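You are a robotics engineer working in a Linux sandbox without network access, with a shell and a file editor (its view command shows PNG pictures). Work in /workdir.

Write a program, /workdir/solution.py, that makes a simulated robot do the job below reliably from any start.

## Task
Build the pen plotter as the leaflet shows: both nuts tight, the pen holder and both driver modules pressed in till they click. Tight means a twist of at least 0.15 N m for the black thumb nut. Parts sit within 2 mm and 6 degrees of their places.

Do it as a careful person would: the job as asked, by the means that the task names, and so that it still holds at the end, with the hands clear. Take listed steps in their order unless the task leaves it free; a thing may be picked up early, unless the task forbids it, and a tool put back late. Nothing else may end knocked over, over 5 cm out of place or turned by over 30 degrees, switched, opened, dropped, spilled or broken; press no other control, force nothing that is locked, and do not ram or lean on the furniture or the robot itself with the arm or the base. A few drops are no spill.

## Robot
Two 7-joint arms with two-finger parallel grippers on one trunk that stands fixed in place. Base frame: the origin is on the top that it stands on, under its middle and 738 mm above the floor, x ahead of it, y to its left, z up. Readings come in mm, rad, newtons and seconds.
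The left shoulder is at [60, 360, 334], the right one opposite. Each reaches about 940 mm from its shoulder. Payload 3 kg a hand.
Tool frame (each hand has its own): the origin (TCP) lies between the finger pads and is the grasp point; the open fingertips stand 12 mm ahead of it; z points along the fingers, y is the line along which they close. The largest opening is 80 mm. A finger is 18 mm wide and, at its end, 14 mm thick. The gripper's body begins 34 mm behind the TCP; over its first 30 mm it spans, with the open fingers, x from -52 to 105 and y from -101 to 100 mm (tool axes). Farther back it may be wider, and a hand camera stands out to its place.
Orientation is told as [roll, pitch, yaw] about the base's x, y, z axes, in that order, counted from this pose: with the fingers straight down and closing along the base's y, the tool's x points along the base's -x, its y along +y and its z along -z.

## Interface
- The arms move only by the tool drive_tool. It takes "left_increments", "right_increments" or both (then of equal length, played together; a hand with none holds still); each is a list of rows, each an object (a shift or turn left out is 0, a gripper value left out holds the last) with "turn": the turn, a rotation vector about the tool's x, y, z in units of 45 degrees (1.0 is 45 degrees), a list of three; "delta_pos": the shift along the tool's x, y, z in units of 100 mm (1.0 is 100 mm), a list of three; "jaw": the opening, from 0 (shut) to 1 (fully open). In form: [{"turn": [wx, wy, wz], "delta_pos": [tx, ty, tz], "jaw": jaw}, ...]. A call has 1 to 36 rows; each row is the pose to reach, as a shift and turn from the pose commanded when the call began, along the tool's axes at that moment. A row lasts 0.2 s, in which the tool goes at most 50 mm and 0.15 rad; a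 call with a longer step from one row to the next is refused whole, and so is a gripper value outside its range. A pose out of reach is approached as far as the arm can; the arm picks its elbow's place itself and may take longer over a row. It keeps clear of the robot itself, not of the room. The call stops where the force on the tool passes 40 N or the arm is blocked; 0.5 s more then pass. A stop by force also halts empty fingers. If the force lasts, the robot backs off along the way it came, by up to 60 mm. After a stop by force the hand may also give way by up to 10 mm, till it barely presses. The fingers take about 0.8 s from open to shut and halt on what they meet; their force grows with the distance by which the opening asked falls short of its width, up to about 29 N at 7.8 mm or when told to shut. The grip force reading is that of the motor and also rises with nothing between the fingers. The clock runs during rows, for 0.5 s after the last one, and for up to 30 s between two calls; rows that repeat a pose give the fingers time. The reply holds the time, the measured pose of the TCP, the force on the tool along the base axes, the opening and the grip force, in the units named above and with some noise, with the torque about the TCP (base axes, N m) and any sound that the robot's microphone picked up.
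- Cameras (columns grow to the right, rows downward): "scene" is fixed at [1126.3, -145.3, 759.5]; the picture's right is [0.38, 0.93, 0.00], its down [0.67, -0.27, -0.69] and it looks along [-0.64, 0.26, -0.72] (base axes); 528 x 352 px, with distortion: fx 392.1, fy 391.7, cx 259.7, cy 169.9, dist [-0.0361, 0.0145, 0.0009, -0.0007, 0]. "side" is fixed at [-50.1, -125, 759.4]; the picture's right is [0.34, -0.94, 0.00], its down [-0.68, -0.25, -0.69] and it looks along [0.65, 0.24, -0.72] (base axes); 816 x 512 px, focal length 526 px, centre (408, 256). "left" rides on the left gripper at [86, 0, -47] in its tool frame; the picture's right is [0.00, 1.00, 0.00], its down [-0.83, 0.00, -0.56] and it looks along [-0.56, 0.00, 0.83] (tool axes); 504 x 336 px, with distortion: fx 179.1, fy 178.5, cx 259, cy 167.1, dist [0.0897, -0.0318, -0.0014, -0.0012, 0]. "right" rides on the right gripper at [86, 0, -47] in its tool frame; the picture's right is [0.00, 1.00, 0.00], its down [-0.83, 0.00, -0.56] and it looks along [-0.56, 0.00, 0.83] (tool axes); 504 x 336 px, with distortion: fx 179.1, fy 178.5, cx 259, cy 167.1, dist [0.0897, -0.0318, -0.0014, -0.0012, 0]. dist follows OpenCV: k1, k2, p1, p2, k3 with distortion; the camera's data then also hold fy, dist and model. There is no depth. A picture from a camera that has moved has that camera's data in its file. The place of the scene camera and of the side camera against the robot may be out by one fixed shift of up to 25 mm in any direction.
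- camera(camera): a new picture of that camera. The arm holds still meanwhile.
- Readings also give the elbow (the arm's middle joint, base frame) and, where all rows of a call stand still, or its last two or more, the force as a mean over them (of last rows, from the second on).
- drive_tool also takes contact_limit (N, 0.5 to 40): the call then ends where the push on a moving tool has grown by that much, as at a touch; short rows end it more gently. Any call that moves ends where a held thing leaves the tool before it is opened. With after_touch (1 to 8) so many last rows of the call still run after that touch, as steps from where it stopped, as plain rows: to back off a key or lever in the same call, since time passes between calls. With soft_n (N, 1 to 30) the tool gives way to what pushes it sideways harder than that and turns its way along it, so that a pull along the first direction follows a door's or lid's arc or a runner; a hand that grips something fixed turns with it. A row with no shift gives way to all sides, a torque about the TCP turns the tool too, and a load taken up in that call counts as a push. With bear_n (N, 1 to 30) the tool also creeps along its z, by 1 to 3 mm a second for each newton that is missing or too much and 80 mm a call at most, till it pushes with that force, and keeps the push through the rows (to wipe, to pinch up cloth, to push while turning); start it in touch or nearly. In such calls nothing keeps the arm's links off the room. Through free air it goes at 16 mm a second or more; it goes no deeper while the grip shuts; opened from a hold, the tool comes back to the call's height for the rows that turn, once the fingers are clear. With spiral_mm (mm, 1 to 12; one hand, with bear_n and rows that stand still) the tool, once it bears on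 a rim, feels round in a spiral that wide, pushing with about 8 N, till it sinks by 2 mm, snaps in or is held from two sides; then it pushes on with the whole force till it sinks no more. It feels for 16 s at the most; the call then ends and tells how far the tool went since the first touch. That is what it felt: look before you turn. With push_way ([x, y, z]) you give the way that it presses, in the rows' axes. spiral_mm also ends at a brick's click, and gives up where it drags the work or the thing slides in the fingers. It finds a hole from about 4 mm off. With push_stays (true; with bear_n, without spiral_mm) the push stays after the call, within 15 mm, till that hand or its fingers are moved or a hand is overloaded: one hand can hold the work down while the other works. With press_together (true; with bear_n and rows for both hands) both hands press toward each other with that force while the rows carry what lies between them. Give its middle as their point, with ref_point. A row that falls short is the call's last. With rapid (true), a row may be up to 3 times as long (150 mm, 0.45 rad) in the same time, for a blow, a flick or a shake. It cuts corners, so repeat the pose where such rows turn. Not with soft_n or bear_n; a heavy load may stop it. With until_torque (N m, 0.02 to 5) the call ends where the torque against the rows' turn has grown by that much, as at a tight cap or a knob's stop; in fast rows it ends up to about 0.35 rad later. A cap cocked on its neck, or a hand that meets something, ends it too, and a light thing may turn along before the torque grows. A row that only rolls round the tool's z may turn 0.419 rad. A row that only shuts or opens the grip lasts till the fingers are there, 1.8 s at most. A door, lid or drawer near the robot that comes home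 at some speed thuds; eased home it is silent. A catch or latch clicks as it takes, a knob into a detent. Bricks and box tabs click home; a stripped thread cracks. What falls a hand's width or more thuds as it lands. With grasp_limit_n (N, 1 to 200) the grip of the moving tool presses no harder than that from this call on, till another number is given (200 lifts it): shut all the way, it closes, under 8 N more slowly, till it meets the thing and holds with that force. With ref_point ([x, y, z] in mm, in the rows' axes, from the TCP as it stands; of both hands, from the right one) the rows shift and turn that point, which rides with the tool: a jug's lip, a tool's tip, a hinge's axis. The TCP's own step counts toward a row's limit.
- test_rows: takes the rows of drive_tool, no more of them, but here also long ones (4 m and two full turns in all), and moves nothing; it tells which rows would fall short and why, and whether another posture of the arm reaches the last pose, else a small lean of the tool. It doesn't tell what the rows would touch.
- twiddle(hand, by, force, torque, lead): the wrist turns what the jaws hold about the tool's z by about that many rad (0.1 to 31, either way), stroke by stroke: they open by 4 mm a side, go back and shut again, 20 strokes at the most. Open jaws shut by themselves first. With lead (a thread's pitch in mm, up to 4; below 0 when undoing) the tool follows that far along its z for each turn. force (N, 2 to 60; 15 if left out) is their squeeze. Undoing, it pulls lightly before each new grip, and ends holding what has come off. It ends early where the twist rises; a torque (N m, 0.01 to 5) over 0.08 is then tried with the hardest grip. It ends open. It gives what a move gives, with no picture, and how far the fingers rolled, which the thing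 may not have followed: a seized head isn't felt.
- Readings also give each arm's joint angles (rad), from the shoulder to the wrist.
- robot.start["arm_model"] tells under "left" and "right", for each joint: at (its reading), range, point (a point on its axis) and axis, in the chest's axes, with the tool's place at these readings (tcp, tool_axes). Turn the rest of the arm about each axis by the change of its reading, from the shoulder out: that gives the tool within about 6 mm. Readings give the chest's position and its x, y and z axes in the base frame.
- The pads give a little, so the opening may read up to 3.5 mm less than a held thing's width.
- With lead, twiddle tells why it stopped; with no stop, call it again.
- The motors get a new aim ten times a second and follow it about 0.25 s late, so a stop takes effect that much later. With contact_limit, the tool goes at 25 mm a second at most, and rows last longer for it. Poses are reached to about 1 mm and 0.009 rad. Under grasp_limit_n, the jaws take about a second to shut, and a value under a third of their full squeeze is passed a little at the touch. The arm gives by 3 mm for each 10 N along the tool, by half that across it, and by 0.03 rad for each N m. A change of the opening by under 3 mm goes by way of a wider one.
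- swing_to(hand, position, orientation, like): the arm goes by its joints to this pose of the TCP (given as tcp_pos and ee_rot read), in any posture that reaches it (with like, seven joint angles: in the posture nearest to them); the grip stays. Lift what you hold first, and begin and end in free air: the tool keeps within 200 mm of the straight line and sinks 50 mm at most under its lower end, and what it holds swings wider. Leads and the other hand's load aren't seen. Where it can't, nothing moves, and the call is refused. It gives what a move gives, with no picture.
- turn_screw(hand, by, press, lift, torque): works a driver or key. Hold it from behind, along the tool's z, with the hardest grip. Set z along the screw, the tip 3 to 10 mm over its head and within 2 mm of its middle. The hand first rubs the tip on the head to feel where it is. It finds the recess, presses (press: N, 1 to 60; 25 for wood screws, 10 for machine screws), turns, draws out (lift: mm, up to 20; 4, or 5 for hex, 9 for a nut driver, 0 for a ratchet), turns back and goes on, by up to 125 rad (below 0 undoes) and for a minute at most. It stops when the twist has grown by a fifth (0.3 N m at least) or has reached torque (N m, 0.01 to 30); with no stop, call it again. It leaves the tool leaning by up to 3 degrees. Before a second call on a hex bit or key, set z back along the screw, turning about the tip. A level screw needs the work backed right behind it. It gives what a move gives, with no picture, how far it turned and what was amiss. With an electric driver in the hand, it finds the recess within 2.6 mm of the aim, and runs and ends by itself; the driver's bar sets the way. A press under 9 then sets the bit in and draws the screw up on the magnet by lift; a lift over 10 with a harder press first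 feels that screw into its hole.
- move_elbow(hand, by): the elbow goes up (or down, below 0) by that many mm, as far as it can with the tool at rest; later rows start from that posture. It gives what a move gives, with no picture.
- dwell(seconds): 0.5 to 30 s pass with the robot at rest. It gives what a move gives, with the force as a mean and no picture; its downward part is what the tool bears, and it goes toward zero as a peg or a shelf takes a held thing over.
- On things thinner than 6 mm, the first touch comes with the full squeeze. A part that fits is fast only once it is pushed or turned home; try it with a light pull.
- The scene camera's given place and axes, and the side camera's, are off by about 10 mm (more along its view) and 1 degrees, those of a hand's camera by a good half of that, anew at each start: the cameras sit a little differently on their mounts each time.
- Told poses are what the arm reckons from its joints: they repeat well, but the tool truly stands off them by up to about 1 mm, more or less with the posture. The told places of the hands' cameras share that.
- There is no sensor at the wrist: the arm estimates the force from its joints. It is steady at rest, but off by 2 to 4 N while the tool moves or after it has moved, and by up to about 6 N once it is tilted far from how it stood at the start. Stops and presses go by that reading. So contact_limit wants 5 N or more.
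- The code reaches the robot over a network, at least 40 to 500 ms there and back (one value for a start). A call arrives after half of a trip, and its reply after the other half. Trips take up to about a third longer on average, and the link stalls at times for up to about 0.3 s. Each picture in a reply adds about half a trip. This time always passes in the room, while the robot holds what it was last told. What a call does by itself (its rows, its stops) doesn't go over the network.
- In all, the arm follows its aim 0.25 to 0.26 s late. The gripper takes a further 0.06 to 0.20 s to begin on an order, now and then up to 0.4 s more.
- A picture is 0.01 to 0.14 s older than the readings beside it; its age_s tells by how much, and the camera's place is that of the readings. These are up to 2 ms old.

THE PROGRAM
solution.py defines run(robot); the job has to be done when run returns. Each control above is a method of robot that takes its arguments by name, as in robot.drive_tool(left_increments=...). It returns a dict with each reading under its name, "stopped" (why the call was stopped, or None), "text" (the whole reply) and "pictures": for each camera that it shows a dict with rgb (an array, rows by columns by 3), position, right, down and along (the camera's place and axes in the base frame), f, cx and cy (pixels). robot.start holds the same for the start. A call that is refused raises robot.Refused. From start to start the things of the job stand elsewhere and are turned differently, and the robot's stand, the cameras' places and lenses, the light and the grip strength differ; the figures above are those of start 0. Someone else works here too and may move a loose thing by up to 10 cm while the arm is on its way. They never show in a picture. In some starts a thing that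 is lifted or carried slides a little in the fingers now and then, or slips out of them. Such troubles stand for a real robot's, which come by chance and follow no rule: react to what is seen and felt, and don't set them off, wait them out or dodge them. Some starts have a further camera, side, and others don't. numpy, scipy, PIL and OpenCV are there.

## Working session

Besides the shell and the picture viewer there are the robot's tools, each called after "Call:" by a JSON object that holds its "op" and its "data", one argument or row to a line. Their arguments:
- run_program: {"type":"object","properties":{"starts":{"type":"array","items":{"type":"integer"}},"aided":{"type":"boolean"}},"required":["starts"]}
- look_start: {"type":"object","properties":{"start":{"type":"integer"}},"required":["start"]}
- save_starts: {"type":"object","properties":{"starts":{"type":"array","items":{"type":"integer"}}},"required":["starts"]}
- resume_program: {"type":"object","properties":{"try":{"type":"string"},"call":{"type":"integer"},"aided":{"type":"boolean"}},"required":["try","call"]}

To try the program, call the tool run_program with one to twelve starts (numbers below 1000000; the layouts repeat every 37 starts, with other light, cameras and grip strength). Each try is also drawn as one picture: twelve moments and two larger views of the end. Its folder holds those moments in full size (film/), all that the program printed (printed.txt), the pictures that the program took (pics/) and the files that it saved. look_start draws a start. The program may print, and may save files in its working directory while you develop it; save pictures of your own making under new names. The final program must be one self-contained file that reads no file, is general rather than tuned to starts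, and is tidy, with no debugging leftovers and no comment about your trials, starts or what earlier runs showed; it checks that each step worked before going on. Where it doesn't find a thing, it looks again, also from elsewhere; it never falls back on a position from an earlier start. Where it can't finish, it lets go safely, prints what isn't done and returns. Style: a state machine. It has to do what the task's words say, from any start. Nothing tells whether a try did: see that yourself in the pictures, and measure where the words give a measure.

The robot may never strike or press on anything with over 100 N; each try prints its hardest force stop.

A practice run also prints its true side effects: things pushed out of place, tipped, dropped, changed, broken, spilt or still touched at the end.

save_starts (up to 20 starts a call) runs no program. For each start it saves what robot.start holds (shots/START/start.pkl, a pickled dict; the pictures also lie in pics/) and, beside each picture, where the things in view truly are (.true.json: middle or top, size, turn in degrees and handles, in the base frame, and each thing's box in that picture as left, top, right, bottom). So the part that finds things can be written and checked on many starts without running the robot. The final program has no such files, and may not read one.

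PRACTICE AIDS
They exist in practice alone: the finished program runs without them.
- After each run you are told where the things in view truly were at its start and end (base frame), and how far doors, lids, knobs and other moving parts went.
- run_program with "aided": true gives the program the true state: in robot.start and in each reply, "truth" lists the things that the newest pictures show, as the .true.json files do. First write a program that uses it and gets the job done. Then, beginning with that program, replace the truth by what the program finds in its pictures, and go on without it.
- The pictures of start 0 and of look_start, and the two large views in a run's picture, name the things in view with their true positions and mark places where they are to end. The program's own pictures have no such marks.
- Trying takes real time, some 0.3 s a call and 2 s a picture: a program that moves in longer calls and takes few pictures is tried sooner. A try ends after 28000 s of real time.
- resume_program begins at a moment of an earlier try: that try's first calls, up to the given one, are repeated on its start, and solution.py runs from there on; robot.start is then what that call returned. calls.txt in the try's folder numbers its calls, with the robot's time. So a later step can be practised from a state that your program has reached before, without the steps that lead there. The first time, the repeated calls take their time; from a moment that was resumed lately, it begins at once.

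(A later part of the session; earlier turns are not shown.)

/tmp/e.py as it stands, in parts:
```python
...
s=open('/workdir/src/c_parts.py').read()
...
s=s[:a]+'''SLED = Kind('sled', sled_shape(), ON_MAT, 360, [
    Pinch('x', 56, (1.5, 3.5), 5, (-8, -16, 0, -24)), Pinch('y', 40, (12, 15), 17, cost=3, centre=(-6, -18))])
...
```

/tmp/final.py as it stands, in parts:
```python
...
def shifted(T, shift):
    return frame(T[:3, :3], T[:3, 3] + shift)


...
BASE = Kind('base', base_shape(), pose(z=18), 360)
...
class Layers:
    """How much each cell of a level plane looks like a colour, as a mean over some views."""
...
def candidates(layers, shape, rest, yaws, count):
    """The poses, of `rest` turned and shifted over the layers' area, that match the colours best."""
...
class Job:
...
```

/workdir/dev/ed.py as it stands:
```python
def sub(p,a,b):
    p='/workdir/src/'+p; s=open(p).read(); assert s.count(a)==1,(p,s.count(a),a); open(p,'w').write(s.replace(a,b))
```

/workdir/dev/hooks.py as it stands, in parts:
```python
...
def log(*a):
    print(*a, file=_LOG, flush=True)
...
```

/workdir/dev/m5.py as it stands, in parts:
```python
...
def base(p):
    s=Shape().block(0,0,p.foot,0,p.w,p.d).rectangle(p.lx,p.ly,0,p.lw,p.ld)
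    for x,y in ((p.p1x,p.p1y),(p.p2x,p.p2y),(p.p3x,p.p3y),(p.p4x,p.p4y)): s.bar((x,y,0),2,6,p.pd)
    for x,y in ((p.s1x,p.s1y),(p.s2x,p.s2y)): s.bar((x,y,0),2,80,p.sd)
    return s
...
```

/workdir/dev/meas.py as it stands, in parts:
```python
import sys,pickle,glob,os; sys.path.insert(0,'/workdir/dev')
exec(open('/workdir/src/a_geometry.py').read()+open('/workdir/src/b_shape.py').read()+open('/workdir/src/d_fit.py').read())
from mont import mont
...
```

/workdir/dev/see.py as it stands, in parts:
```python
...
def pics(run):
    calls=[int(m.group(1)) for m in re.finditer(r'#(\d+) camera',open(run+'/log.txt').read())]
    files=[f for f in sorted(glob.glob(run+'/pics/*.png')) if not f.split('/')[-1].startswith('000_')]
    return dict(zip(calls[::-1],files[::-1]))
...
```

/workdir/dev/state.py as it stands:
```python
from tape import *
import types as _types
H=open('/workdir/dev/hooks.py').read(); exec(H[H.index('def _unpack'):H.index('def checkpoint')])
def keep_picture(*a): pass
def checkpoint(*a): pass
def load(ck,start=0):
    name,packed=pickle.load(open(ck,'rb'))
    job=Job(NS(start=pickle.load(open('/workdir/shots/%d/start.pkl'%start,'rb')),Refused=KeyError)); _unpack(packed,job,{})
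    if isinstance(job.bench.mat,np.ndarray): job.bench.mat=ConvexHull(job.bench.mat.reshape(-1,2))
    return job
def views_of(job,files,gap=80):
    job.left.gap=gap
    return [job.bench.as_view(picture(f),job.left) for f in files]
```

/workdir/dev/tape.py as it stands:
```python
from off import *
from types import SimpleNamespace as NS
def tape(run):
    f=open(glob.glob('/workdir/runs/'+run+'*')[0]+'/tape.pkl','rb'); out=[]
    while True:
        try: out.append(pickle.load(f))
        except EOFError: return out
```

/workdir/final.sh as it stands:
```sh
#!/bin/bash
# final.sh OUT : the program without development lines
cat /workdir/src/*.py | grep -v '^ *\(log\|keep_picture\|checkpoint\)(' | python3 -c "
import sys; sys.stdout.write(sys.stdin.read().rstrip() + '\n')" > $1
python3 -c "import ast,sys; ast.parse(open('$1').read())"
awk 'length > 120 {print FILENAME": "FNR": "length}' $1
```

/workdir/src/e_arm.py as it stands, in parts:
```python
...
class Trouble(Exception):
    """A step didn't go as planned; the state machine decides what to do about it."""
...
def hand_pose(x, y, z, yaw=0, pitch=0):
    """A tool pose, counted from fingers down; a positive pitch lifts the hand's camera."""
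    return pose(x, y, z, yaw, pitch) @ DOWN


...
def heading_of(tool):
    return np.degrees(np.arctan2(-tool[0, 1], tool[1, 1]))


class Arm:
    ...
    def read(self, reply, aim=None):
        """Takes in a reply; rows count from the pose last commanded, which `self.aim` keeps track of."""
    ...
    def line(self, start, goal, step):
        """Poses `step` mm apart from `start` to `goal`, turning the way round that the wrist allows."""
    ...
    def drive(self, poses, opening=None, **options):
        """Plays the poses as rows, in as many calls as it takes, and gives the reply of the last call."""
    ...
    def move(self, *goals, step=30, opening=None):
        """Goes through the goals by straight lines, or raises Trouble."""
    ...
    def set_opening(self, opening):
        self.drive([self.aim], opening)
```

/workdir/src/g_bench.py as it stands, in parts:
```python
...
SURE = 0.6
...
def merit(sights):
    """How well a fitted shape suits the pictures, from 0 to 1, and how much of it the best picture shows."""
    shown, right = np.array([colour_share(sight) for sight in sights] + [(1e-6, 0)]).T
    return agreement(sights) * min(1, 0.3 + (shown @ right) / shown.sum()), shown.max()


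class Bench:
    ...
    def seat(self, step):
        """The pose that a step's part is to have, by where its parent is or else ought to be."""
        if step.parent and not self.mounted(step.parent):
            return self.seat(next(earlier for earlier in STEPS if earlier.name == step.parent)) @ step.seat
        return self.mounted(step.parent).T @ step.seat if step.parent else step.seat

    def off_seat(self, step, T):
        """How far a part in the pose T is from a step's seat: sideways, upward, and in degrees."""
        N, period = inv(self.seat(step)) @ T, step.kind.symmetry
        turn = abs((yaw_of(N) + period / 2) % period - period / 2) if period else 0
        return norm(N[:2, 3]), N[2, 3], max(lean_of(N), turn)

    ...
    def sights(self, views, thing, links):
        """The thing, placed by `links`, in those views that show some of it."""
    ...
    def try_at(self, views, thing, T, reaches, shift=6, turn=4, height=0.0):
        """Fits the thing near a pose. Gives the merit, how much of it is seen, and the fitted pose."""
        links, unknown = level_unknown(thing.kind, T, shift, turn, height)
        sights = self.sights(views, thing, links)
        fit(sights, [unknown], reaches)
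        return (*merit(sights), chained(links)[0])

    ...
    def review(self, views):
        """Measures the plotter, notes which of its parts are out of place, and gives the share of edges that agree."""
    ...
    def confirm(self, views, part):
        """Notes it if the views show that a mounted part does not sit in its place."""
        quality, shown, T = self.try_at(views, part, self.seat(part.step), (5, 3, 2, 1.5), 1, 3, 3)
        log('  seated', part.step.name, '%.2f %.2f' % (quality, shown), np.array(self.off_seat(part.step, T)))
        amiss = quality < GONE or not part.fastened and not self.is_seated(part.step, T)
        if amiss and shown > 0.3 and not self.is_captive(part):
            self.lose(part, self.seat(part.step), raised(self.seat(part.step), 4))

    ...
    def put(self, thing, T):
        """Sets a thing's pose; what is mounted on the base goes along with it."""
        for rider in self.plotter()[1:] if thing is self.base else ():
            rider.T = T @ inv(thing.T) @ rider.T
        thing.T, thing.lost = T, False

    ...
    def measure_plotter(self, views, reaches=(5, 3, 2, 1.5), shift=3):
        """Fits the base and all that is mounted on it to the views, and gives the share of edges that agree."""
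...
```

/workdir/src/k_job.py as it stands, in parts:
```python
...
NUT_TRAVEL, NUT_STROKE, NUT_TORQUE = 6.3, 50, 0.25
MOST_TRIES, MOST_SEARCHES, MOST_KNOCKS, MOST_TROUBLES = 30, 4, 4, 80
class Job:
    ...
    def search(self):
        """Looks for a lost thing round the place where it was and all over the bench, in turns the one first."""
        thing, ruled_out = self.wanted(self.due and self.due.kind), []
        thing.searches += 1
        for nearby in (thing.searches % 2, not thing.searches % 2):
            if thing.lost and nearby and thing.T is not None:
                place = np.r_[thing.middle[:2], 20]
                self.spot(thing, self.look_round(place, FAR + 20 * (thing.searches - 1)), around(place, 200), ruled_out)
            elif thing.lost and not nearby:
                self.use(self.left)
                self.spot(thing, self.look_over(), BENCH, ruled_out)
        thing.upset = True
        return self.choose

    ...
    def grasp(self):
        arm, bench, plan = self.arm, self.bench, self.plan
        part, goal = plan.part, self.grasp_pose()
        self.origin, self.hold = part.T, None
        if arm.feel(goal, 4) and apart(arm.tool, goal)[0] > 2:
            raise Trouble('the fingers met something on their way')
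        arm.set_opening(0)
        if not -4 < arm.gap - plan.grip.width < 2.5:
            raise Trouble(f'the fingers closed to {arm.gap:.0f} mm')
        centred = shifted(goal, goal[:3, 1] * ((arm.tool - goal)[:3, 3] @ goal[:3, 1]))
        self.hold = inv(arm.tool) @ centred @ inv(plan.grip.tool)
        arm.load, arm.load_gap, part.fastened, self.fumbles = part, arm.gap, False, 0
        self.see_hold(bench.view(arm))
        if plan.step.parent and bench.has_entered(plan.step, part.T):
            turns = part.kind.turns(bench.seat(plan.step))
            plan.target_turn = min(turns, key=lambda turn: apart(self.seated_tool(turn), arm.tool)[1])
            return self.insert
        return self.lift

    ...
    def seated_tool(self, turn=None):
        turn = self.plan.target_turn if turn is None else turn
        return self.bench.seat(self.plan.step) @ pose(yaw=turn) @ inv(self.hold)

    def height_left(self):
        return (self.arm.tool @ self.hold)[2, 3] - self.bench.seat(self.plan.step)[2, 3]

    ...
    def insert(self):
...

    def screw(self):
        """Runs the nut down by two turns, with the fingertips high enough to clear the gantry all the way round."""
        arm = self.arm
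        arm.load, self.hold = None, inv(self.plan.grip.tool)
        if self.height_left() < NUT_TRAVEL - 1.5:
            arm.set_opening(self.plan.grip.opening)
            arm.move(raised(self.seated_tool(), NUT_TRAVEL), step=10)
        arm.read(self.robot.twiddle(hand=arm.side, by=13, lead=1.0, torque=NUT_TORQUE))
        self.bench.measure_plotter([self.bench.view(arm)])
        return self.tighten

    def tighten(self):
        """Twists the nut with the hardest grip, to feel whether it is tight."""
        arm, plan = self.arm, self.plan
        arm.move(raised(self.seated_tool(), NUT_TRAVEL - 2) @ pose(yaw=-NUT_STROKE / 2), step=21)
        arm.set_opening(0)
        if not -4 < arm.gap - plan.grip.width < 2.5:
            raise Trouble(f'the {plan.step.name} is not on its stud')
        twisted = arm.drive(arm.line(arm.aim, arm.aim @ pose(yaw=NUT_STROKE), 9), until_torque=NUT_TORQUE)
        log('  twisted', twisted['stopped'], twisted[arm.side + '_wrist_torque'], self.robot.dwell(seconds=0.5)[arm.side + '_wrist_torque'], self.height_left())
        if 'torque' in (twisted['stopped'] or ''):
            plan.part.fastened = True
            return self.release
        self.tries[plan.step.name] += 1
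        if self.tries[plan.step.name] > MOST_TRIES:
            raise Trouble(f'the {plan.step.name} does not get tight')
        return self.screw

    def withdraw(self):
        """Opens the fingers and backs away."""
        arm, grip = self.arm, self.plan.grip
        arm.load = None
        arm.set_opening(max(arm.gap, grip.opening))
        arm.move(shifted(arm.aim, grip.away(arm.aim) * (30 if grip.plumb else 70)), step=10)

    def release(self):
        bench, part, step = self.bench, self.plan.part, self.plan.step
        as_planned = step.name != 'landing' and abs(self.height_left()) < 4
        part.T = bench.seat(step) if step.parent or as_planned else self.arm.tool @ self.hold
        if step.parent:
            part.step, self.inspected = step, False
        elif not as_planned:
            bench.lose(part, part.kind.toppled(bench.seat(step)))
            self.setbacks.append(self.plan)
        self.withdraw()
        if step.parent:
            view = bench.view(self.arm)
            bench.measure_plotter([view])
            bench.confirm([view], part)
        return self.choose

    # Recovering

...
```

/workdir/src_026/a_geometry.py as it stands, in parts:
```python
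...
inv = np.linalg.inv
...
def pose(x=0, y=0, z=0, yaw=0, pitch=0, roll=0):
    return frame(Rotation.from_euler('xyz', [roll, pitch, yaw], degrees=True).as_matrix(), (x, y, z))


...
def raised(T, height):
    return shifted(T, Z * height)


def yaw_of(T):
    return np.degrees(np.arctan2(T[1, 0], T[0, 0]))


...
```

```bash
cd /workdir/dev; cat hr.py | head -50; sed -n 1,12p ../runs/026_start45/calls.txt; head -12 ../runs/026_start45/log.txt | cut -c1-150; ls -d ../runs/026*
```

```text
# hr.py far|near part/of : hunt regression on recorded searches
from far import *
def log(*a): pass
import off; off.log=log
RUNS=['021_start2','021_start3','021_start11','019_start5']+[os.path.basename(d) for d in sorted(glob.glob('/workdir/runs/0[2-9]*')) if int(os.path.basename(d)[:3])>21 and os.path.exists(d+'/log.txt')]
SKIP={'019_start5@%d'%n for n in (391,423,455,485,548,580,610,674,708,878,115)}
def all_cases(which,runs):
    for name,job,thing,files,truth in cases(runs):
        if name in SKIP: continue
        if which=='far': yield name,job,thing,files,truth,around(np.r_[thing.middle[:2],20],200); continue
        run,n=name.split('@'); d=glob.glob('/workdir/runs/'+run+'*')[0]; P=pics(d); last=[]; c=0
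        for l in open(d+'/log.txt'):
            m=re.match(r'\s*#(\d+) (\w+)',l)
            if m:
                c=int(m.group(1))
                if m.group(2)=='camera': last.append(c)
            if c>int(n) and l.startswith('=='): break
            if c>int(n) and 'hunted' in l:
                p=np.array(re.search(r'\[(.*?)\]',l).group(1).split(),float)
                if norm(p-truth['centre'])<25:
                    yield name,job,thing,[P[k] for k in last[-3:]],truth,around(p,30+thing.kind.size/3); break
if __name__=='__main__':
    which=sys.argv[1]; part,of=map(int,sys.argv[2].split('/')); only=sys.argv[3:]
    runs=sorted({o.split('@')[0] for o in only}) or RUNS
    for k,(name,job,thing,files,truth,area) in enumerate(all_cases(which,runs)):
        if k%of!=part or only and name not in only and name.split('@')[0] not in only: continue
        views=views_of(job,files); t0=time.time()
        if which=='near' and norm(job.bench.base.middle-truth['centre'])<200: job.bench.measure_plotter(views)
        T,q=job.bench.hunt(views,thing,area)
        m=apply(T,thing.kind.middle); e=norm(m-truth['centre']); l,tl=lean_of(T),truth['tilt']
        if thing.kind is SPACER: l,tl=min(l,180-l),min(tl,180-tl)
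        bad=e>20 if which=='far' else e>3.5 or abs(l-tl)>5
        print('%s %s:%.0f q%.2f l%.0f/%.0f %.0fs%s'%(name[2:].replace('_start','s'),thing.kind.name[:4],e,q,l,tl,time.time()-t0,' MISS' if bad else ''),flush=True)
1 2.9 s drive_tool
2 5.2 s drive_tool
3 8.3 s drive_tool
4 8.3 s camera
5 14.4 s drive_tool
6 14.4 s camera
7 17.2 s drive_tool
8 17.2 s camera
9 19.9 s drive_tool
10 20.0 s camera
11 21.3 s move_elbow
12 26.4 s drive_tool
== survey None
  #1 t=3 right=11 [ 450.2 -480.4  329.8] [0. 0. 0.] F [ 0.7 -1.1  0.2] gap 80.1
  #2 t=5 left=8 [599.9 149.6 380.4] [0.  0.1 0. ] F [ 0.4  0.3 -0.4] gap 80.1
     TRUE plotter parts rack [738.0, 146.0, 22.0] 1.0 0 [2.0, 42.0]
  #3 t=8 left=12 [735.9 109.9 223.6] [0.1 0.  0. ] F [-0.1 -0.2  0.6] gap 80.1
  elbow 20 [ 0.2   0.65  0.2   1.42 -0.14  1.09  0.43]
  #4 camera left
  #5 t=14 left=27 [719.8  93.7 199. ] [  0.2   9.9 -90.2] F [ 0.3 -0.8  0.2] gap 80.1
  elbow 40 [ 0.14  0.72  0.39  1.4  -0.45  1.18 -0.94]
  #6 camera left
  #7 t=17 left=10 [519.9 124.2 198.9] [  0.   10.1 -90.1] F [-0.2 -0.4 -0.9] gap 80.1
  elbow 20 [ 0.03  0.15  0.49  2.25 -0.3   0.87 -0.85]
../runs/026_start10
../runs/026_start42
../runs/026_start45
../runs/026_start9
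```

```bash
cd /workdir/dev; export OMP_NUM_THREADS=1 OPENBLAS_NUM_THREADS=1; cat > /tmp/t1.py <<'EOF'
import sys; sys.path.insert(0,'/workdir/dev')
from far import *
for run,ck,calls in (('026_start45','322_search',(325,327,329)),('026_start42','412_search',(414,416,418)),('026_start42','412_search',(420,422,424)),('026_start42','360_search',(362,364,366))):
    job=load('/workdir/runs/%s/ck/%s.pkl'%(run,ck)); P=pics('/workdir/runs/'+run)
    views=views_of(job,[P[k] for k in calls])
    G=type(job.bench).review.__globals__; G['log']=print
    t0=time.time(); print(run,job.bench.base.T[:3,3],yaw_of(job.bench.base.T))
    print(job.bench.review(views),job.bench.base.T[:3,3],yaw_of(job.bench.base.T),[t.kind.name for t in job.bench.things if t.lost],'%.1fs'%(time.time()-t0))
EOF
timeout 300 python3 /tmp/t1.py
```

```text
026_start45 [545.59 179.77  18.  ] 2.844256928405825
  plotter 0.54 [-0.83  1.66 -0.37] slack [-0.2  -0.31  0.32]Traceback (most recent call last):
  File "/tmp/t1.py", line 8, in <module>
    print(job.bench.review(views),job.bench.base.T[:3,3],yaw_of(job.bench.base.T),[t.kind.name for t in job.bench.things if t.lost],'%.1fs'%(time.time()-t0))
          ~~~~~~~~~~~~~~~~^^^^^^^
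  File "SRC", line 1416, in review
  File "SRC", line 1296, in merit
  File "SRC", line 670, in agreement
  File "SRC", line 670, in <genexpr>
  File "SRC", line 665, in agreeing
AttributeError: 'Sight' object has no attribute 'points'
```

```bash
cd /workdir/dev; export OMP_NUM_THREADS=1 OPENBLAS_NUM_THREADS=1; python3 -c "
from ed import sub
sub('g_bench.py','merit(self.sights(views, self.base, [self.base.T]))[1] > 0.25','self.try_at(views, self.base, self.base.T, (2,))[1] > 0.25')"; timeout 300 python3 /tmp/t1.py
```

```text
026_start45 [545.59 179.77  18.  ] 2.844256928405825
  plotter 0.54 [-0.83  1.66 -0.37] slack [-0.2  -0.31  0.32]
  plotter 0.89 [-1.    0.84 -0.59] slack [ 0.04 -0.05  0.58]
  plotter 0.50 [-0.6   0.62 -0.29] slack [-0.18  0.18 -0.05]
  plotter 0.37 [-0.78 -0.83 -0.64] slack [ 0.18 -0.11  0.52]
  plotter 0.42 [-0.34  3.5  -0.2 ] slack [ 0.2 -0.4  1.6]
  plotter 0.53 [-2.63  2.91 -0.06] slack [ 0.69 -0.85  0.03]
  plotter 0.84 [1.04 2.52 2.36] slack [ 0.06 -0.08  0.24]
  plotter 0.76 [-7.89 -8.18  3.05] slack [-1.17 -0.12 -0.32]
  plotter 0.48 [-1.12  1.04 -1.28] slack [-1.53 -0.14 -0.69]
0.890427599611273 [534.59 182.61  18.  ] 5.402835935565713 ['nut'] 7.5s
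026_start42 [539.74 216.15  18.  ] 4.184974432959682
  plotter 0.39 [ 0.27 -0.95 -0.06] slack [-0.35 -0.01  1.43]
  plotter 0.87 [ 2.83  2.76 -1.57] slack [0.17 0.11 0.41]
  plotter 0.41 [ 1.97  2.61 -1.29] slack [-0.16 -0.49  0.53]
  plotter 0.29 [ 1.52 -0.86  1.06] slack [-0.12  0.53  0.3 ]
  plotter 0.34 [ 0.18 -1.17 -0.12] slack [ 0.18  0.12 -0.55]
  plotter 0.49 [-3.39 -4.64  0.59] slack [0.49 0.17 0.3 ]
  plotter 0.78 [-5.29 -6.71  0.54] slack [1.23 0.39 0.36]
  plotter 0.33 [ 0.71 -0.57 -0.15] slack [ 0.48  0.65 -1.02]
  plotter 0.45 [-1.56  4.64 -1.82] slack [ 1.27  0.75 -4.35]
0.8743937924345296 [520.57 208.91  18.  ] 4.423386939487242 ['nut'] 7.2s
026_start42 [539.74 216.15  18.  ] 4.184974432959682
  plotter 0.36 [ 0.22 -0.11 -0.59] slack [-0.28  0.19  0.33]
  plotter 0.82 [ 3.23  2.93 -1.46] slack [ 0.15 -0.35 -0.  ]
  plotter 0.28 [ 0.65  1.16 -0.53] slack [ 0.34  0.22 -1.85]
  plotter 0.27 [ 0.78  2.28 -0.23] slack [ 0.6   0.53 -1.09]
  plotter 0.24 [-0.9   1.25 -0.2 ] slack [0.65 0.63 0.49]
  plotter 0.39 [-0.08 -3.   -0.45] slack [1.34 0.82 1.69]
  plotter 0.51 [-3.92 -2.9   0.97] slack [0.36 1.65 1.8 ]
  plotter 0.30 [-1.01  0.72  0.38] slack [-0.23  1.34 -0.62]
  plotter 0.40 [ 0.63  3.18 -0.42] slack [-0.22  0.95 -1.16]
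0.8239980685659102 [520.97 209.09  18.  ] 4.533592425631338 ['nut'] 6.7s
026_start42 [542.08 215.8   18.  ] 3.780546880867697
  plotter 0.87 [-0.45 -0.18  0.05] slack [ 0.25 -0.01  0.61]
0.8651373834131586 [541.63 215.62  18.  ] 3.833957817506546 ['nut'] 0.7s
```

```bash
cd /workdir/dev; python3 -c "
from ed import sub
sub('g_bench.py','''        proposals = candidates(Layers(views, area, 4.0), BASE.shape, BASE.rest, np.arange(-180, 180, 6), 4)
        nearby = [shifted(was, (x, y, 0)) for x, y in ((12, 0), (-12, 0), (0, 12), (0, -12))]
        for start in [T for _, T in proposals] + nearby:
            self.put(self.base, start)
''','''        for _, T in candidates(Layers(views, area, 4.0), BASE.shape, BASE.rest, np.arange(-180, 180, 6), 4):
            self.put(self.base, T)
''')
sub('g_bench.py','was, lost, tried = self.base.T, self.base.lost, []','was, lost, tried = self.base.T, self.base.lost, [(0, self.base.T)]')
"; cd ..; ./build.sh /workdir/runs/026_start45/ck/268_screw.pkl; cat >> solution.py <<'EOF'
Job.knocks = 0
UNTIL = lambda job, state: job.due.name == 'gantry motor' and state.__name__ == 'approach'
EOF
./final.sh /tmp/final.py; python3 dev/lint.py /tmp/final.py
```

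```text
unused arg sample self
unused arg crowding self
unused arg lose self
undefined []
```

Call:
{"op": "resume_program", "data": {
  "try": "026_start45",
  "call": 268,
  "aided": true
}}

```text
start 45: the program ran to its end; ended at 998 s after 27 calls; force stops 1, the hardest at 40 N; side effects: none; picture: runs/027_start45/film.png
truly, at the start (base frame, mm): plotter base middle [551.0, 176.0, 51.0], turned 4.0 degrees; bed sled middle [383.0, 180.0, 16.0], turned -5.0 degrees; paper bed middle [365.0, 14.0, 7.0], turned 9.0 degrees; plotter gantry middle [517.0, -16.0, 12.0], turned 11.0 degrees; sled motor middle [286.0, 53.0, 11.0], turned -22.0 degrees; spacer tube middle [295.0, 270.0, 34.0], turned 29.0 degrees; sled motor middle [216.0, 92.0, 11.0], turned -31.0 degrees; spacer tube middle [289.0, 171.0, 34.0], turned -33.0 degrees; controller board middle [671.0, 17.0, 10.0], turned 17.0 degrees; plotter pen middle [766.0, 177.0, 56.0], turned 1.0 degrees; black thumb nut middle [758.0, 1.0, 10.0], turned 28.0 degrees; black thumb nut middle [824.0, 57.0, 10.0], turned -11.0 degrees; driver module middle [715.0, 84.0, 22.0], turned 1.0 degrees; driver module middle [763.0, 85.0, 22.0], turned 1.0 degrees; pen holder middle [714.0, 178.0, 20.0], turned 1.0 degrees; pen plotter leaflet middle [551.0, 416.0, 135.0], turned -6.0 degrees
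truly, at the end (base frame, mm): plotter base middle [546.0, 179.0, 51.0], turned 3.0 degrees; bed sled middle [546.0, 179.0, 32.0], turned 3.0 degrees; paper bed middle [541.0, 161.0, 45.0], turned 3.0 degrees; plotter gantry middle [544.0, 209.0, 92.0], turned 3.0 degrees; sled motor middle [559.0, 203.0, 35.0], turned 3.0 degrees; spacer tube middle [632.0, 214.0, 50.0], turned 28.0 degrees; sled motor middle [216.0, 92.0, 11.0], turned -31.0 degrees; spacer tube middle [456.0, 204.0, 50.0], turned -18.0 degrees; controller board middle [614.0, 131.0, 26.0], turned 3.0 degrees; plotter pen middle [766.0, 177.0, 56.0], turned 1.0 degrees; black thumb nut middle [456.0, 204.0, 99.0], turned 0.0 degrees; black thumb nut middle [632.0, 214.0, 99.0], turned 92.0 degrees; driver module middle [600.0, 137.0, 38.0], turned 3.0 degrees; driver module middle [628.0, 138.0, 38.0], turned -177.0 degrees; pen holder middle [714.0, 178.0, 20.0], turned 1.0 degrees; plotter parts rack middle [738.0, 147.0, 22.0], turned 1.0 degrees
dev stop
```

```bash
cd /workdir; cut -c1-330 runs/027_start45/log.txt | grep -v elbow | head -90
```

```text
== screw right nut
  #269 t=857 twiddle hand=left by=13 lead=1.0 torque=0.25 [632.3 214.3 111.9] [  0.3   0.4 139.4] F [-0.8  0.4 -0.3] gap 37.2 stops so far: 1, the hardest at 40 N fingers rolled: 13.003 strokes: 5
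     TRUE spacer tube [632.0, 213.0, 50.0] 28.0 0 [18.0, 82.0]
     TRUE spacer tube [456.0, 204.0, 50.0] -18.0 0 [18.0, 82.0]
     TRUE black thumb nut [632.0, 214.0, 103.0] 105.0 0 [96.0, 111.0]
     TRUE driver module [601.0, 136.0, 38.0] 3.0 0 [27.0, 48.0]
     TRUE driver module [628.0, 138.0, 38.0] -177.0 0 [27.0, 48.0]
  #270 camera left
  plotter 0.89 [ 0.26 -0.47  0.06] slack [-0.    0.   -0.06]
== tighten right nut
  #271 t=863 left=23 [632.4 214.9 111. ] [  0.1   0.  -64.2] F [ 1.4 -0.2  0.8] gap 37.2 stops so far: 1, the hardest at 40 N
  #272 t=866 left=12 [631.9 214.6 110.9] [ 0.1  0.1 10.1] F [0.7 1.  1.4] gap 37.2 stops so far: 1, the hardest at 40 N
  #273 t=867 left=1 [631.9 214.8 110.9] [ 0.1  0.1 10.1] F [0.6 1.4 1.6] gap 23.0 stops so far: 1, the hardest at 40 N
  #274 t=871 left=17 until_torque=0.25 [631.9 214.7 110.8] [  0.    0.1 -39.6] F [-0.2  1.1  0.4] gap 23.0 stops so far: 1, the hardest at 40 N
     TRUE black thumb nut [632.0, 214.0, 103.0] 55.0 0 [96.0, 111.0]
  #275 t=872 dwell seconds=0.5 [631.9 214.7 110.8] [  0.    0.1 -39.6] F [0.  1.3 0.2] gap 23.0 stops so far: 1, the hardest at 40 N
  twisted None [-0.17, -0.02, -0.22] [-0.2, -0.01, -0.24] 3.8000300600601378
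== screw right nut
  #276 t=874 left=1 [632.1 214.7 111.2] [  0.    0.1 -39.6] F [0.  0.7 1.4] gap 33.9 stops so far: 1, the hardest at 40 N
  #277 t=876 left=9 [632.6 214.9 113. ] [ -0.1   0.  -14.8] F [-0.2  1.1  0.1] gap 33.9 stops so far: 1, the hardest at 40 N
  #278 t=919 twiddle hand=left by=13 lead=1.0 torque=0.25 [631.5 214.4 111. ] [  0.    0.4 139.2] F [-1.2  0.6  0.8] gap 36.1 stops so far: 1, the hardest at 40 N fingers rolled: 13.003 strokes: 5
     TRUE paper bed [541.0, 161.0, 45.0] 3.0 0 [40.0, 49.0]
     TRUE plotter gantry [544.0, 208.0, 92.0] 3.0 0 [82.0, 102.0]
     TRUE controller board [614.0, 131.0, 26.0] 3.0 0 [18.0, 34.0]
     TRUE black thumb nut [632.0, 214.0, 101.0] 30.0 0 [94.0, 109.0]
     TRUE driver module [600.0, 136.0, 38.0] 3.0 0 [27.0, 48.0]
  #279 camera left
  plotter 0.90 [-0.16 -0.45 -0.06] slack [ 0.    0.   -0.35]
== tighten right nut
  #280 t=925 left=23 [632.  214.2 111.7] [ -0.1   0.1 -64.6] F [0.7 1.3 0.9] gap 36.1 stops so far: 1, the hardest at 40 N
  #281 t=928 left=12 [632.  214.2 111.1] [ 0.   0.2 10.3] F [1.1 0.6 1.4] gap 36.1 stops so far: 1, the hardest at 40 N
  #282 t=929 left=1 [632.  214.5 111.2] [ 0.   0.2 10.2] F [1.7 1.8 1.4] gap 22.4 stops so far: 1, the hardest at 40 N
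  #283 t=933 left=17 until_torque=0.25 [632.  214.2 111. ] [  0.    0.3 -40. ] F [0.4 1.4 0.5] gap 22.4 stops so far: 1, the hardest at 40 N
     TRUE black thumb nut [632.0, 214.0, 101.0] -20.0 0 [94.0, 109.0]
  #284 t=934 dwell seconds=0.5 [632.  214.3 111. ] [  0.    0.2 -39.9] F [ 0.3  2.  -0.2] gap 22.4 stops so far: 1, the hardest at 40 N
  twisted None [-0.15, 0.12, -0.23] [-0.23, -0.01, -0.21] 4.000187631859504
== screw right nut
  #285 t=935 left=1 [632.  214.3 111. ] [  0.    0.2 -39.9] F [0.8 1.7 0.7] gap 34.4 stops so far: 1, the hardest at 40 N
  #286 t=938 left=9 [632.1 213.8 113.2] [ -0.1   0.2 -14.9] F [0.4 1.4 0.8] gap 34.4 stops so far: 1, the hardest at 40 N
  #287 t=988 twiddle hand=left by=13 lead=1.0 torque=0.25 [631.9 213.9 112. ] [  0.   -0.1 -64.3] F [0.6 0.2 0.1] gap 37.2 stops so far: 1, the hardest at 40 N fingers rolled: 10.14 strokes: 6 stopped: the twist at the wrist rose to the torque asked for
     TRUE plotter base [546.0, 178.0, 51.0] 3.0 0 [2.0, 100.0]
     TRUE paper bed [541.0, 160.0, 45.0] 3.0 0 [40.0, 49.0]
     TRUE sled motor [559.0, 202.0, 35.0] 3.0 0 [26.0, 44.0]
     TRUE spacer tube [456.0, 203.0, 50.0] -18.0 0 [18.0, 82.0]
     TRUE black thumb nut [456.0, 203.0, 99.0] 0.0 0 [92.0, 107.0]
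     TRUE black thumb nut [632.0, 213.0, 99.0] 99.0 0 [92.0, 107.0]
     TRUE driver module [628.0, 137.0, 38.0] -177.0 0 [27.0, 48.0]
  #288 camera left
  plotter 0.86 [-0.13  1.03  0.05] slack [ 0.   -0.01 -0.39]
== tighten right nut
  #289 t=991 left=12 [632.  215.3 111.2] [ 0.  -0.1 10.1] F [0.8 1.4 0. ] gap 37.2 stops so far: 1, the hardest at 40 N
  #290 t=992 left=1 [632.2 215.  111.3] [ 0.  -0.1 10.1] F [ 1.7 -1.3 -0.3] gap 23.0 stops so far: 1, the hardest at 40 N
     TRUE black thumb nut [632.0, 214.0, 99.0] 99.0 0 [92.0, 107.0]
     TRUE driver module [600.0, 137.0, 38.0] 3.0 0 [27.0, 48.0]
  #291 t=994 left=17 until_torque=0.25 [632.1 214.9 111.2] [ 0.  -0.1  2.4] F [ 0.6  2.3 -0.3] gap 23.0 stops so far: 1, the hardest at 40 N stopped in row 4 (left hand): the torque grew by the amount asked; the commanded pose is now the measured one
     TRUE black thumb nut [632.0, 214.0, 99.0] 91.0 0 [92.0, 107.0]
  #292 t=995 dwell seconds=0.5 [632.1 214.9 111.2] [ 0.  -0.1  2.7] F [-1.3  2.5  0.3] gap 23.0 stops so far: 1, the hardest at 40 N
  twisted stopped in row 4 (left hand): the torque grew by the amount asked; the commanded pose is now the measured one [-0.47, -0.04, -0.27] [-0.09, -0.09, -0.16] 4.200030118653018
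== release right nut
  #293 t=996 left=1 [632.1 214.9 111.2] [ 0.  -0.1  3. ] F [-0.4  2.7  0.4] gap 33.9 stops so far: 1, the hardest at 40 N
     TRUE black thumb nut [632.0, 214.0, 99.0] 92.0 0 [92.0, 107.0]
  #294 t=998 left=4 [631.8 214.7 141.4] [ 0.  -0.1  3. ] F [0.3 1.1 0.3] gap 33.9 stops so far: 1, the hardest at 40 N
  #295 camera left
  plotter 0.87 [-0.17  0.23  0.27] slack [ 0.   -0.   -0.17]
  seated right nut 0.93 1.00 [0.17 0.07 0.  ]
== choose right nut
plan 21 left motor gantry motor w 18 [ 4.18  0.   27.14] turns 0 0 from [233. 112.  29.] h-31 p19 r0 to [590. 214. 119.] h-87 p19 r-0 lean 0 -> 0
== approach gantry motor
Traceback (most recent call last):
  File "solution.py", line 2741, in run
    job.run()
    ~~~~~~~^^
  File "solution.py", line 2117, in run
    checkpoint(self, self.state)
    ~~~~~~~~~~^^^^^^^^^^^^^^^^^^
  File "solution.py", line 2662, in checkpoint
    if _COUNT['search'] > SEARCHES or job.troubles > SEARCHES or (UNTIL and UNTIL(job, state)): raise RuntimeError('development stop')
                                                                                                ^^^^^^^^^^^^^^^^^^^^^^^^^^^^^^^^^^^^^^
RuntimeError: development stop

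real time 298 cpu 4
```

```bash
cd /workdir/dev; export OMP_NUM_THREADS=1 OPENBLAS_NUM_THREADS=1; timeout 100 python3 - <<'EOF'
from tape import *
for k,(name,kw,rep) in enumerate(tape('027_start45')):
    if name not in('camera','start'): print(268+k,name,rep['left_wrist_torque'],np.degrees(rep['left_ee_rot'][2]).round(),rep['left_grasp_force'],rep.get('heard'))
for run in ('026_start9','026_start10','026_start42','026_start45','025_start13','025_start14','025_start15','025_start16'):
    T=tape(run); print(run,max(r.get('left_grasp_force',0) for n,k,r in T if isinstance(r,dict)))
EOF
grep -h "real time" ../runs/026*/log.txt; head -40 /tmp/final.py; grep -n "#" /tmp/final.py | grep -v "# ---" | cut -c1-170
```

```text
269 twiddle [-0.05, -0.08, -0.08] 139.0 0.2 None
271 drive_tool [-0.02, 0.11, -0.13] -64.0 0.0 None
272 drive_tool [-0.25, 0.1, -0.15] 10.0 0.0 None
273 drive_tool [-0.28, 0.06, -0.2] 10.0 43.7 None
274 drive_tool [-0.17, -0.02, -0.22] -40.0 43.6 None
275 dwell [-0.2, -0.01, -0.24] -40.0 44.2 None
276 drive_tool [-0.11, -0.04, -0.09] -40.0 0.2 None
277 drive_tool [-0.1, 0.03, -0.08] -15.0 0.0 None
278 twiddle [-0.14, -0.1, -0.15] 139.0 0.0 None
280 drive_tool [-0.14, 0.15, -0.14] -65.0 0.2 None
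281 drive_tool [-0.15, 0.04, -0.12] 10.0 0.1 None
282 drive_tool [0.0, 0.14, -0.13] 10.0 43.1 None
283 drive_tool [-0.15, 0.12, -0.23] -40.0 44.0 None
284 dwell [-0.23, -0.01, -0.21] -40.0 43.9 None
285 drive_tool [-0.15, 0.07, -0.22] -40.0 0.2 None
286 drive_tool [-0.15, -0.06, -0.19] -15.0 0.0 None
287 twiddle [-0.08, 0.02, -0.11] -64.0 0.0 None
289 drive_tool [-0.23, 0.05, -0.12] 10.0 0.0 None
290 drive_tool [-0.23, 0.15, -0.09] 10.0 44.2 None
291 drive_tool [-0.47, -0.04, -0.27] 2.0 44.2 None
292 dwell [-0.09, -0.09, -0.16] 3.0 44.2 None
293 drive_tool [-0.38, -0.1, -0.17] 3.0 0.0 None
294 drive_tool [-0.19, 0.05, -0.34] 3.0 0.1 None
026_start9 44.1
026_start10 38.9
026_start42 34.9
026_start45 44.8
025_start13 34.8
025_start14 24.8
025_start15 33.9
025_start16 35.7
real time 1474 cpu 142
real time 2719 cpu 495
real time 3633 cpu 785
real time 1285 cpu 106
import itertools
from collections import Counter
from dataclasses import dataclass
from functools import cache, cached_property

import cv2
import numpy as np
from scipy import ndimage
from scipy.spatial import ConvexHull, cKDTree
from scipy.spatial.transform import Rotation

# ----------------------------------------------------------------------------
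# Poses: 4 x 4 matrices, lengths in mm, angles in degrees unless said otherwise
# ----------------------------------------------------------------------------

X, Y, Z = np.eye(3)
inv = np.linalg.inv
norm = np.linalg.norm


def frame(rotation, origin=(0, 0, 0)):
    T = np.eye(4)
    T[:3, :3], T[:3, 3] = rotation, origin
    return T


def pose(x=0, y=0, z=0, yaw=0, pitch=0, roll=0):
    return frame(Rotation.from_euler('xyz', [roll, pitch, yaw], degrees=True).as_matrix(), (x, y, z))


def from_twist(twist):
    """The pose of a shift (mm) followed by a rotation vector (rad)."""
    return frame(Rotation.from_rotvec(twist[3:]).as_matrix(), twist[:3])


def to_twist(T):
    return np.r_[T[:3, 3], Rotation.from_matrix(T[:3, :3]).as_rotvec()]


def apply(T, points):
13:# Poses: 4 x 4 matrices, lengths in mm, angles in degrees unless said otherwise
96:# Shapes: coloured boxes and round bars, with the edges that a picture shows of them
274:# The kit. Each part's frame has x to the right, y to the back and z up from its foot,
275:# as the part sits in the plotter; the base's origin lies on its top face.
278:# Each colour as ranges of warmth, greenness and brightness: logarithms, counted from the mat's.
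499:# Measuring: shapes are fitted to the edges in the pictures
700:# The arms
908:# Finding: the pictures' colours are laid on level planes and compared with each shape from above
1044:# Hunting: a part that has fallen may lie any way up, so many poses are bred against the pictures' colours
1242:# The bench: what lies where, kept up to date from the hands' pictures
1551:# Grips: from above for a part that stands, and from any side for one that has fallen
1686:# Ways: poses and paths that keep hand, arm and load clear of everything on the bench
1828:# Planning: which part is moved next, where to, and by which grip
2079:# The job, as a state machine: each state is a method that gives the next one
2120:    # Moving and looking
2165:    # Finding
2230:    # Planning
2271:    # Picking up
2346:    # Putting in place
2492:    # Recovering
2539:    # Ending
```

```bash
cd /workdir; nproc; uptime; cat > /tmp/e2.py <<'EOF'
import sys; sys.path.insert(0,'/workdir/dev')
from ed import sub
s=open('/workdir/src/k_job.py').read()
a=s.index('    def screw(self):'); b=s.index('    def withdraw(self):')
s=s[:a]+'''    def screw(self):
        """Runs the nut down by two turns, with the fingertips high enough to clear the gantry all the way round."""
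        arm, bench, part, step = self.arm, self.bench, self.plan.part, self.plan.step
        just_set_on = arm.load and self.height_left() > NUT_TRAVEL - 1.5
        arm.load, self.hold, part.T = None, inv(self.plan.grip.tool), raised(bench.seat(step), NUT_TRAVEL / 2)
        self.tries[step.name] += 1
        if self.tries[step.name] > MOST_TRIES:
            raise Trouble(f'the {step.name} does not get tight')
        if not just_set_on:
            self.open_fingers()
            arm.move(hand_pose(*raised(self.seated_tool(), NUT_TRAVEL)[:3, 3], heading_of(arm.aim)), step=5)
        stopped = arm.read(self.robot.twiddle(hand=arm.side, by=13, lead=1.0, torque=NUT_TORQUE))['stopped']
        view = bench.view(arm)
        bench.measure_plotter([view])
        quality, _, T = bench.try_at([view], part, part.T, (6, 4, 2, 1.5), 0.5, 0, 4)
        log('  twiddle %.1f' % self.height_left(), (arm.tool - self.seated_tool())[:2, 3], '%.2f' % quality, np.array(bench.off_seat(step, T)))
        still_high = quality > SURE and bench.off_seat(step, T)[1] > 1.2
        return self.screw if still_high and not stopped else self.tighten

    def tighten(self):
        """Twists the nut with the hardest grip, to feel whether it is tight."""
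        arm, plan = self.arm, self.plan
        arm.move(raised(self.seated_tool(), NUT_TRAVEL - 2) @ pose(yaw=-NUT_STROKE / 2), step=21)
        arm.set_opening(0)
        if not plan.grip.fits(arm.gap):
            raise Trouble(f'the {plan.step.name} is not on its stud')
        twisted = arm.drive(arm.line(arm.aim, arm.aim @ pose(yaw=NUT_STROKE), 9), until_torque=NUT_TORQUE)
        plan.part.fastened = 'torque' in (twisted['stopped'] or '')
        return self.release if plan.part.fastened else self.screw

    def open_fingers(self):
        self.arm.load = None
        if self.arm.gap < self.plan.grip.opening:
            self.arm.set_opening(self.plan.grip.opening)

'''+s[b:]
open('/workdir/src/k_job.py','w').write(s)
sub('k_job.py','''        arm.load = None
        arm.set_opening(max(arm.gap, grip.opening))
        arm.move(shifted''','''        self.open_fingers()
        arm.move(shifted''')
sub('k_job.py','if not -4 < arm.gap - plan.grip.width < 2.5:','if not plan.grip.fits(arm.gap):')
sub('k_job.py','''        thing.searches += 1
''','''        thing.searches += 1
        print(f'searching for the {thing.kind.name}')
''')
sub('k_job.py','''            bench.confirm([view], part)
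        return self.choose
''','''            bench.confirm([view], part)
        print(f'the {step.name} is in place' if part.step else f'the {part.kind.name} is set down')
        return self.choose
''')
EOF
python3 /tmp/e2.py; sed -n 1,45p src/h_grips.py; sed -n 1,3p src/a_geometry.py
```

```text
2
 12:49:40 up 19:56,  0 users,  load average: 0.00, 0.00, 0.04
# ----------------------------------------------------------------------------
# Grips: from above for a part that stands, and from any side for one that has fallen
# ----------------------------------------------------------------------------

PLAY = 10
ARM_RADIUS = 60
PLUMB_PITCHES = (0, 7, -7, 13, -13, 19, -19, 26, -26, 34, 42)
FREE_PITCHES = (-35, -25, -15, 0, 15, 30, 45, 55)
CRAMPED_PITCHES = (-55, -45, -35, -25, -15, -7, 0, 7, 15, 25, 35, 45, 55, 65)
PAD = np.array(list(itertools.product(np.arange(-8, 8.1, 2), [0], np.arange(-4, 10.1, 2))))
FINGER = np.array(list(itertools.product(np.arange(-12, 12.1, 2), [0], np.arange(-34, 14.1, 2))))
TILTS = np.array([(pitch, roll) for roll in range(-40, 41, 10) for pitch in range(-90, 106, 5)])
ATTITUDES = np.array([pose(roll=roll) @ hand_pose(0, 0, 0, 0, pitch) for pitch, roll in TILTS])
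LONGEST_FALL = 14


@dataclass
class Grip:
    """The tool's pose in a part's frame. A plumb grip is approached from straight above, others along the fingers."""
    tool: np.ndarray
    width: float
    cost: float = 0
    plumb: bool = False
    play: float = PLAY

    @property
    def opening(self):
        return min(FULL_OPEN, self.width + self.play)

    def away(self, tool):
        return Z if self.plumb else -tool[:3, 2]


@cache
def plumb_grips(kind):
    """The grips on a part that stands, the handiest first."""
    grips = []
    for pinch, pitch in itertools.product(kind.pinches, PLUMB_PITCHES):
        heading, angle = 90 * (pinch.across == 'x'), np.radians(pitch)
        headings = (heading, heading - 180) if kind.symmetry == 360 else (heading,)
        for (rank, shift), floor, heading in itertools.product(enumerate(pinch.shifts), pinch.floors, headings):
            height = floor + 12 * np.cos(angle) + 9.5 * abs(np.sin(angle))
            x, y = pinch.centre + shift * (Y if pinch.across == 'x' else X)[:2]
            tool = hand_pose(x, y, pinch.height, heading, pitch) @ pose(z=(pinch.height - height) / np.cos(angle))
            cost = pinch.cost + 1.5 * rank + 2.5 * (floor - pinch.floors[0]) + abs(pitch) * (0.4 if pitch > 0 else 0.6)
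import itertools
from collections import Counter
from dataclasses import dataclass
```

```bash
cd /workdir; cat > /tmp/e3.py <<'EOF'
import sys; sys.path.insert(0,'/workdir/dev')
from ed import sub
sub('k_job.py','''        if self.arm.gap < self.plan.grip.opening:
            self.arm.set_opening(self.plan.grip.opening)
''','''        self.arm.set_opening(max(self.arm.gap, self.plan.grip.opening))
''')
sub('h_grips.py','''    def away(self, tool):''','''    def fits(self, gap):
        """Whether fingers that close to this gap hold the part as meant."""
        return -4 < gap - self.width < 2.5

    def away(self, tool):''')
s=open('/workdir/src/a_geometry.py').read()
open('/workdir/src/a_geometry.py','w').write('''"""Builds the pen plotter from its kit, in the order of the leaflet.

The hands' cameras find each part and measure it against a model of its shape. A state machine, Job, then takes the
parts one by one, puts each in its place, presses or screws it home and checks the result by sight and by touch.
A part that is moved, slides or falls is searched for and taken up again.
"""

'''+s)
EOF
python3 /tmp/e3.py; ./final.sh /workdir/solution.py; python3 dev/lint.py solution.py; cp solution.py final_028.py; sed -n '/    def screw/,/# Recovering/p' solution.py; wc -l solution.py; grep -n "log(\|keep_picture\|checkpoint\|open(" solution.py
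```

```text
unused arg sample self
unused arg crowding self
unused arg lose self
undefined []
    def screw(self):
        """Runs the nut down by two turns, with the fingertips high enough to clear the gantry all the way round."""
        arm, bench, part, step = self.arm, self.bench, self.plan.part, self.plan.step
        just_set_on = arm.load and self.height_left() > NUT_TRAVEL - 1.5
        arm.load, self.hold, part.T = None, inv(self.plan.grip.tool), raised(bench.seat(step), NUT_TRAVEL / 2)
        self.tries[step.name] += 1
        if self.tries[step.name] > MOST_TRIES:
            raise Trouble(f'the {step.name} does not get tight')
        if not just_set_on:
            self.open_fingers()
            arm.move(hand_pose(*raised(self.seated_tool(), NUT_TRAVEL)[:3, 3], heading_of(arm.aim)), step=5)
        stopped = arm.read(self.robot.twiddle(hand=arm.side, by=13, lead=1.0, torque=NUT_TORQUE))['stopped']
        view = bench.view(arm)
        bench.measure_plotter([view])
        quality, _, T = bench.try_at([view], part, part.T, (6, 4, 2, 1.5), 0.5, 0, 4)
        still_high = quality > SURE and bench.off_seat(step, T)[1] > 1.2
        return self.screw if still_high and not stopped else self.tighten

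    def tighten(self):
        """Twists the nut with the hardest grip, to feel whether it is tight."""
        arm, plan = self.arm, self.plan
        arm.move(raised(self.seated_tool(), NUT_TRAVEL - 2) @ pose(yaw=-NUT_STROKE / 2), step=21)
        arm.set_opening(0)
        if not plan.grip.fits(arm.gap):
            raise Trouble(f'the {plan.step.name} is not on its stud')
        twisted = arm.drive(arm.line(arm.aim, arm.aim @ pose(yaw=NUT_STROKE), 9), until_torque=NUT_TORQUE)
        plan.part.fastened = 'torque' in (twisted['stopped'] or '')
        return self.release if plan.part.fastened else self.screw

    def open_fingers(self):
        self.arm.load = None
        self.arm.set_opening(max(self.arm.gap, self.plan.grip.opening))

    def withdraw(self):
        """Opens the fingers and backs away."""
        arm, grip = self.arm, self.plan.grip
        self.open_fingers()
        arm.move(shifted(arm.aim, grip.away(arm.aim) * (30 if grip.plumb else 70)), step=10)

    def release(self):
        bench, part, step = self.bench, self.plan.part, self.plan.step
        as_planned = step.name != 'landing' and abs(self.height_left()) < 4
        part.T = bench.seat(step) if step.parent or as_planned else self.arm.tool @ self.hold
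        if step.parent:
            part.step, self.inspected = step, False
        elif not as_planned:
            bench.lose(part, part.kind.toppled(bench.seat(step)))
            self.setbacks.append(self.plan)
        self.withdraw()
        if step.parent:
            view = bench.view(self.arm)
            bench.measure_plotter([view])
            bench.confirm([view], part)
        print(f'the {step.name} is in place' if part.step else f'the {part.kind.name} is set down')
        return self.choose

    # Recovering
2585 solution.py
926:    logs = np.log(cv2.GaussianBlur(rgb, (0, 0), 0.6) + 12)
964:    brightness = np.percentile(tones[on_mat, 2], 60) if on_mat.mean() > 0.02 else np.log(165)
```

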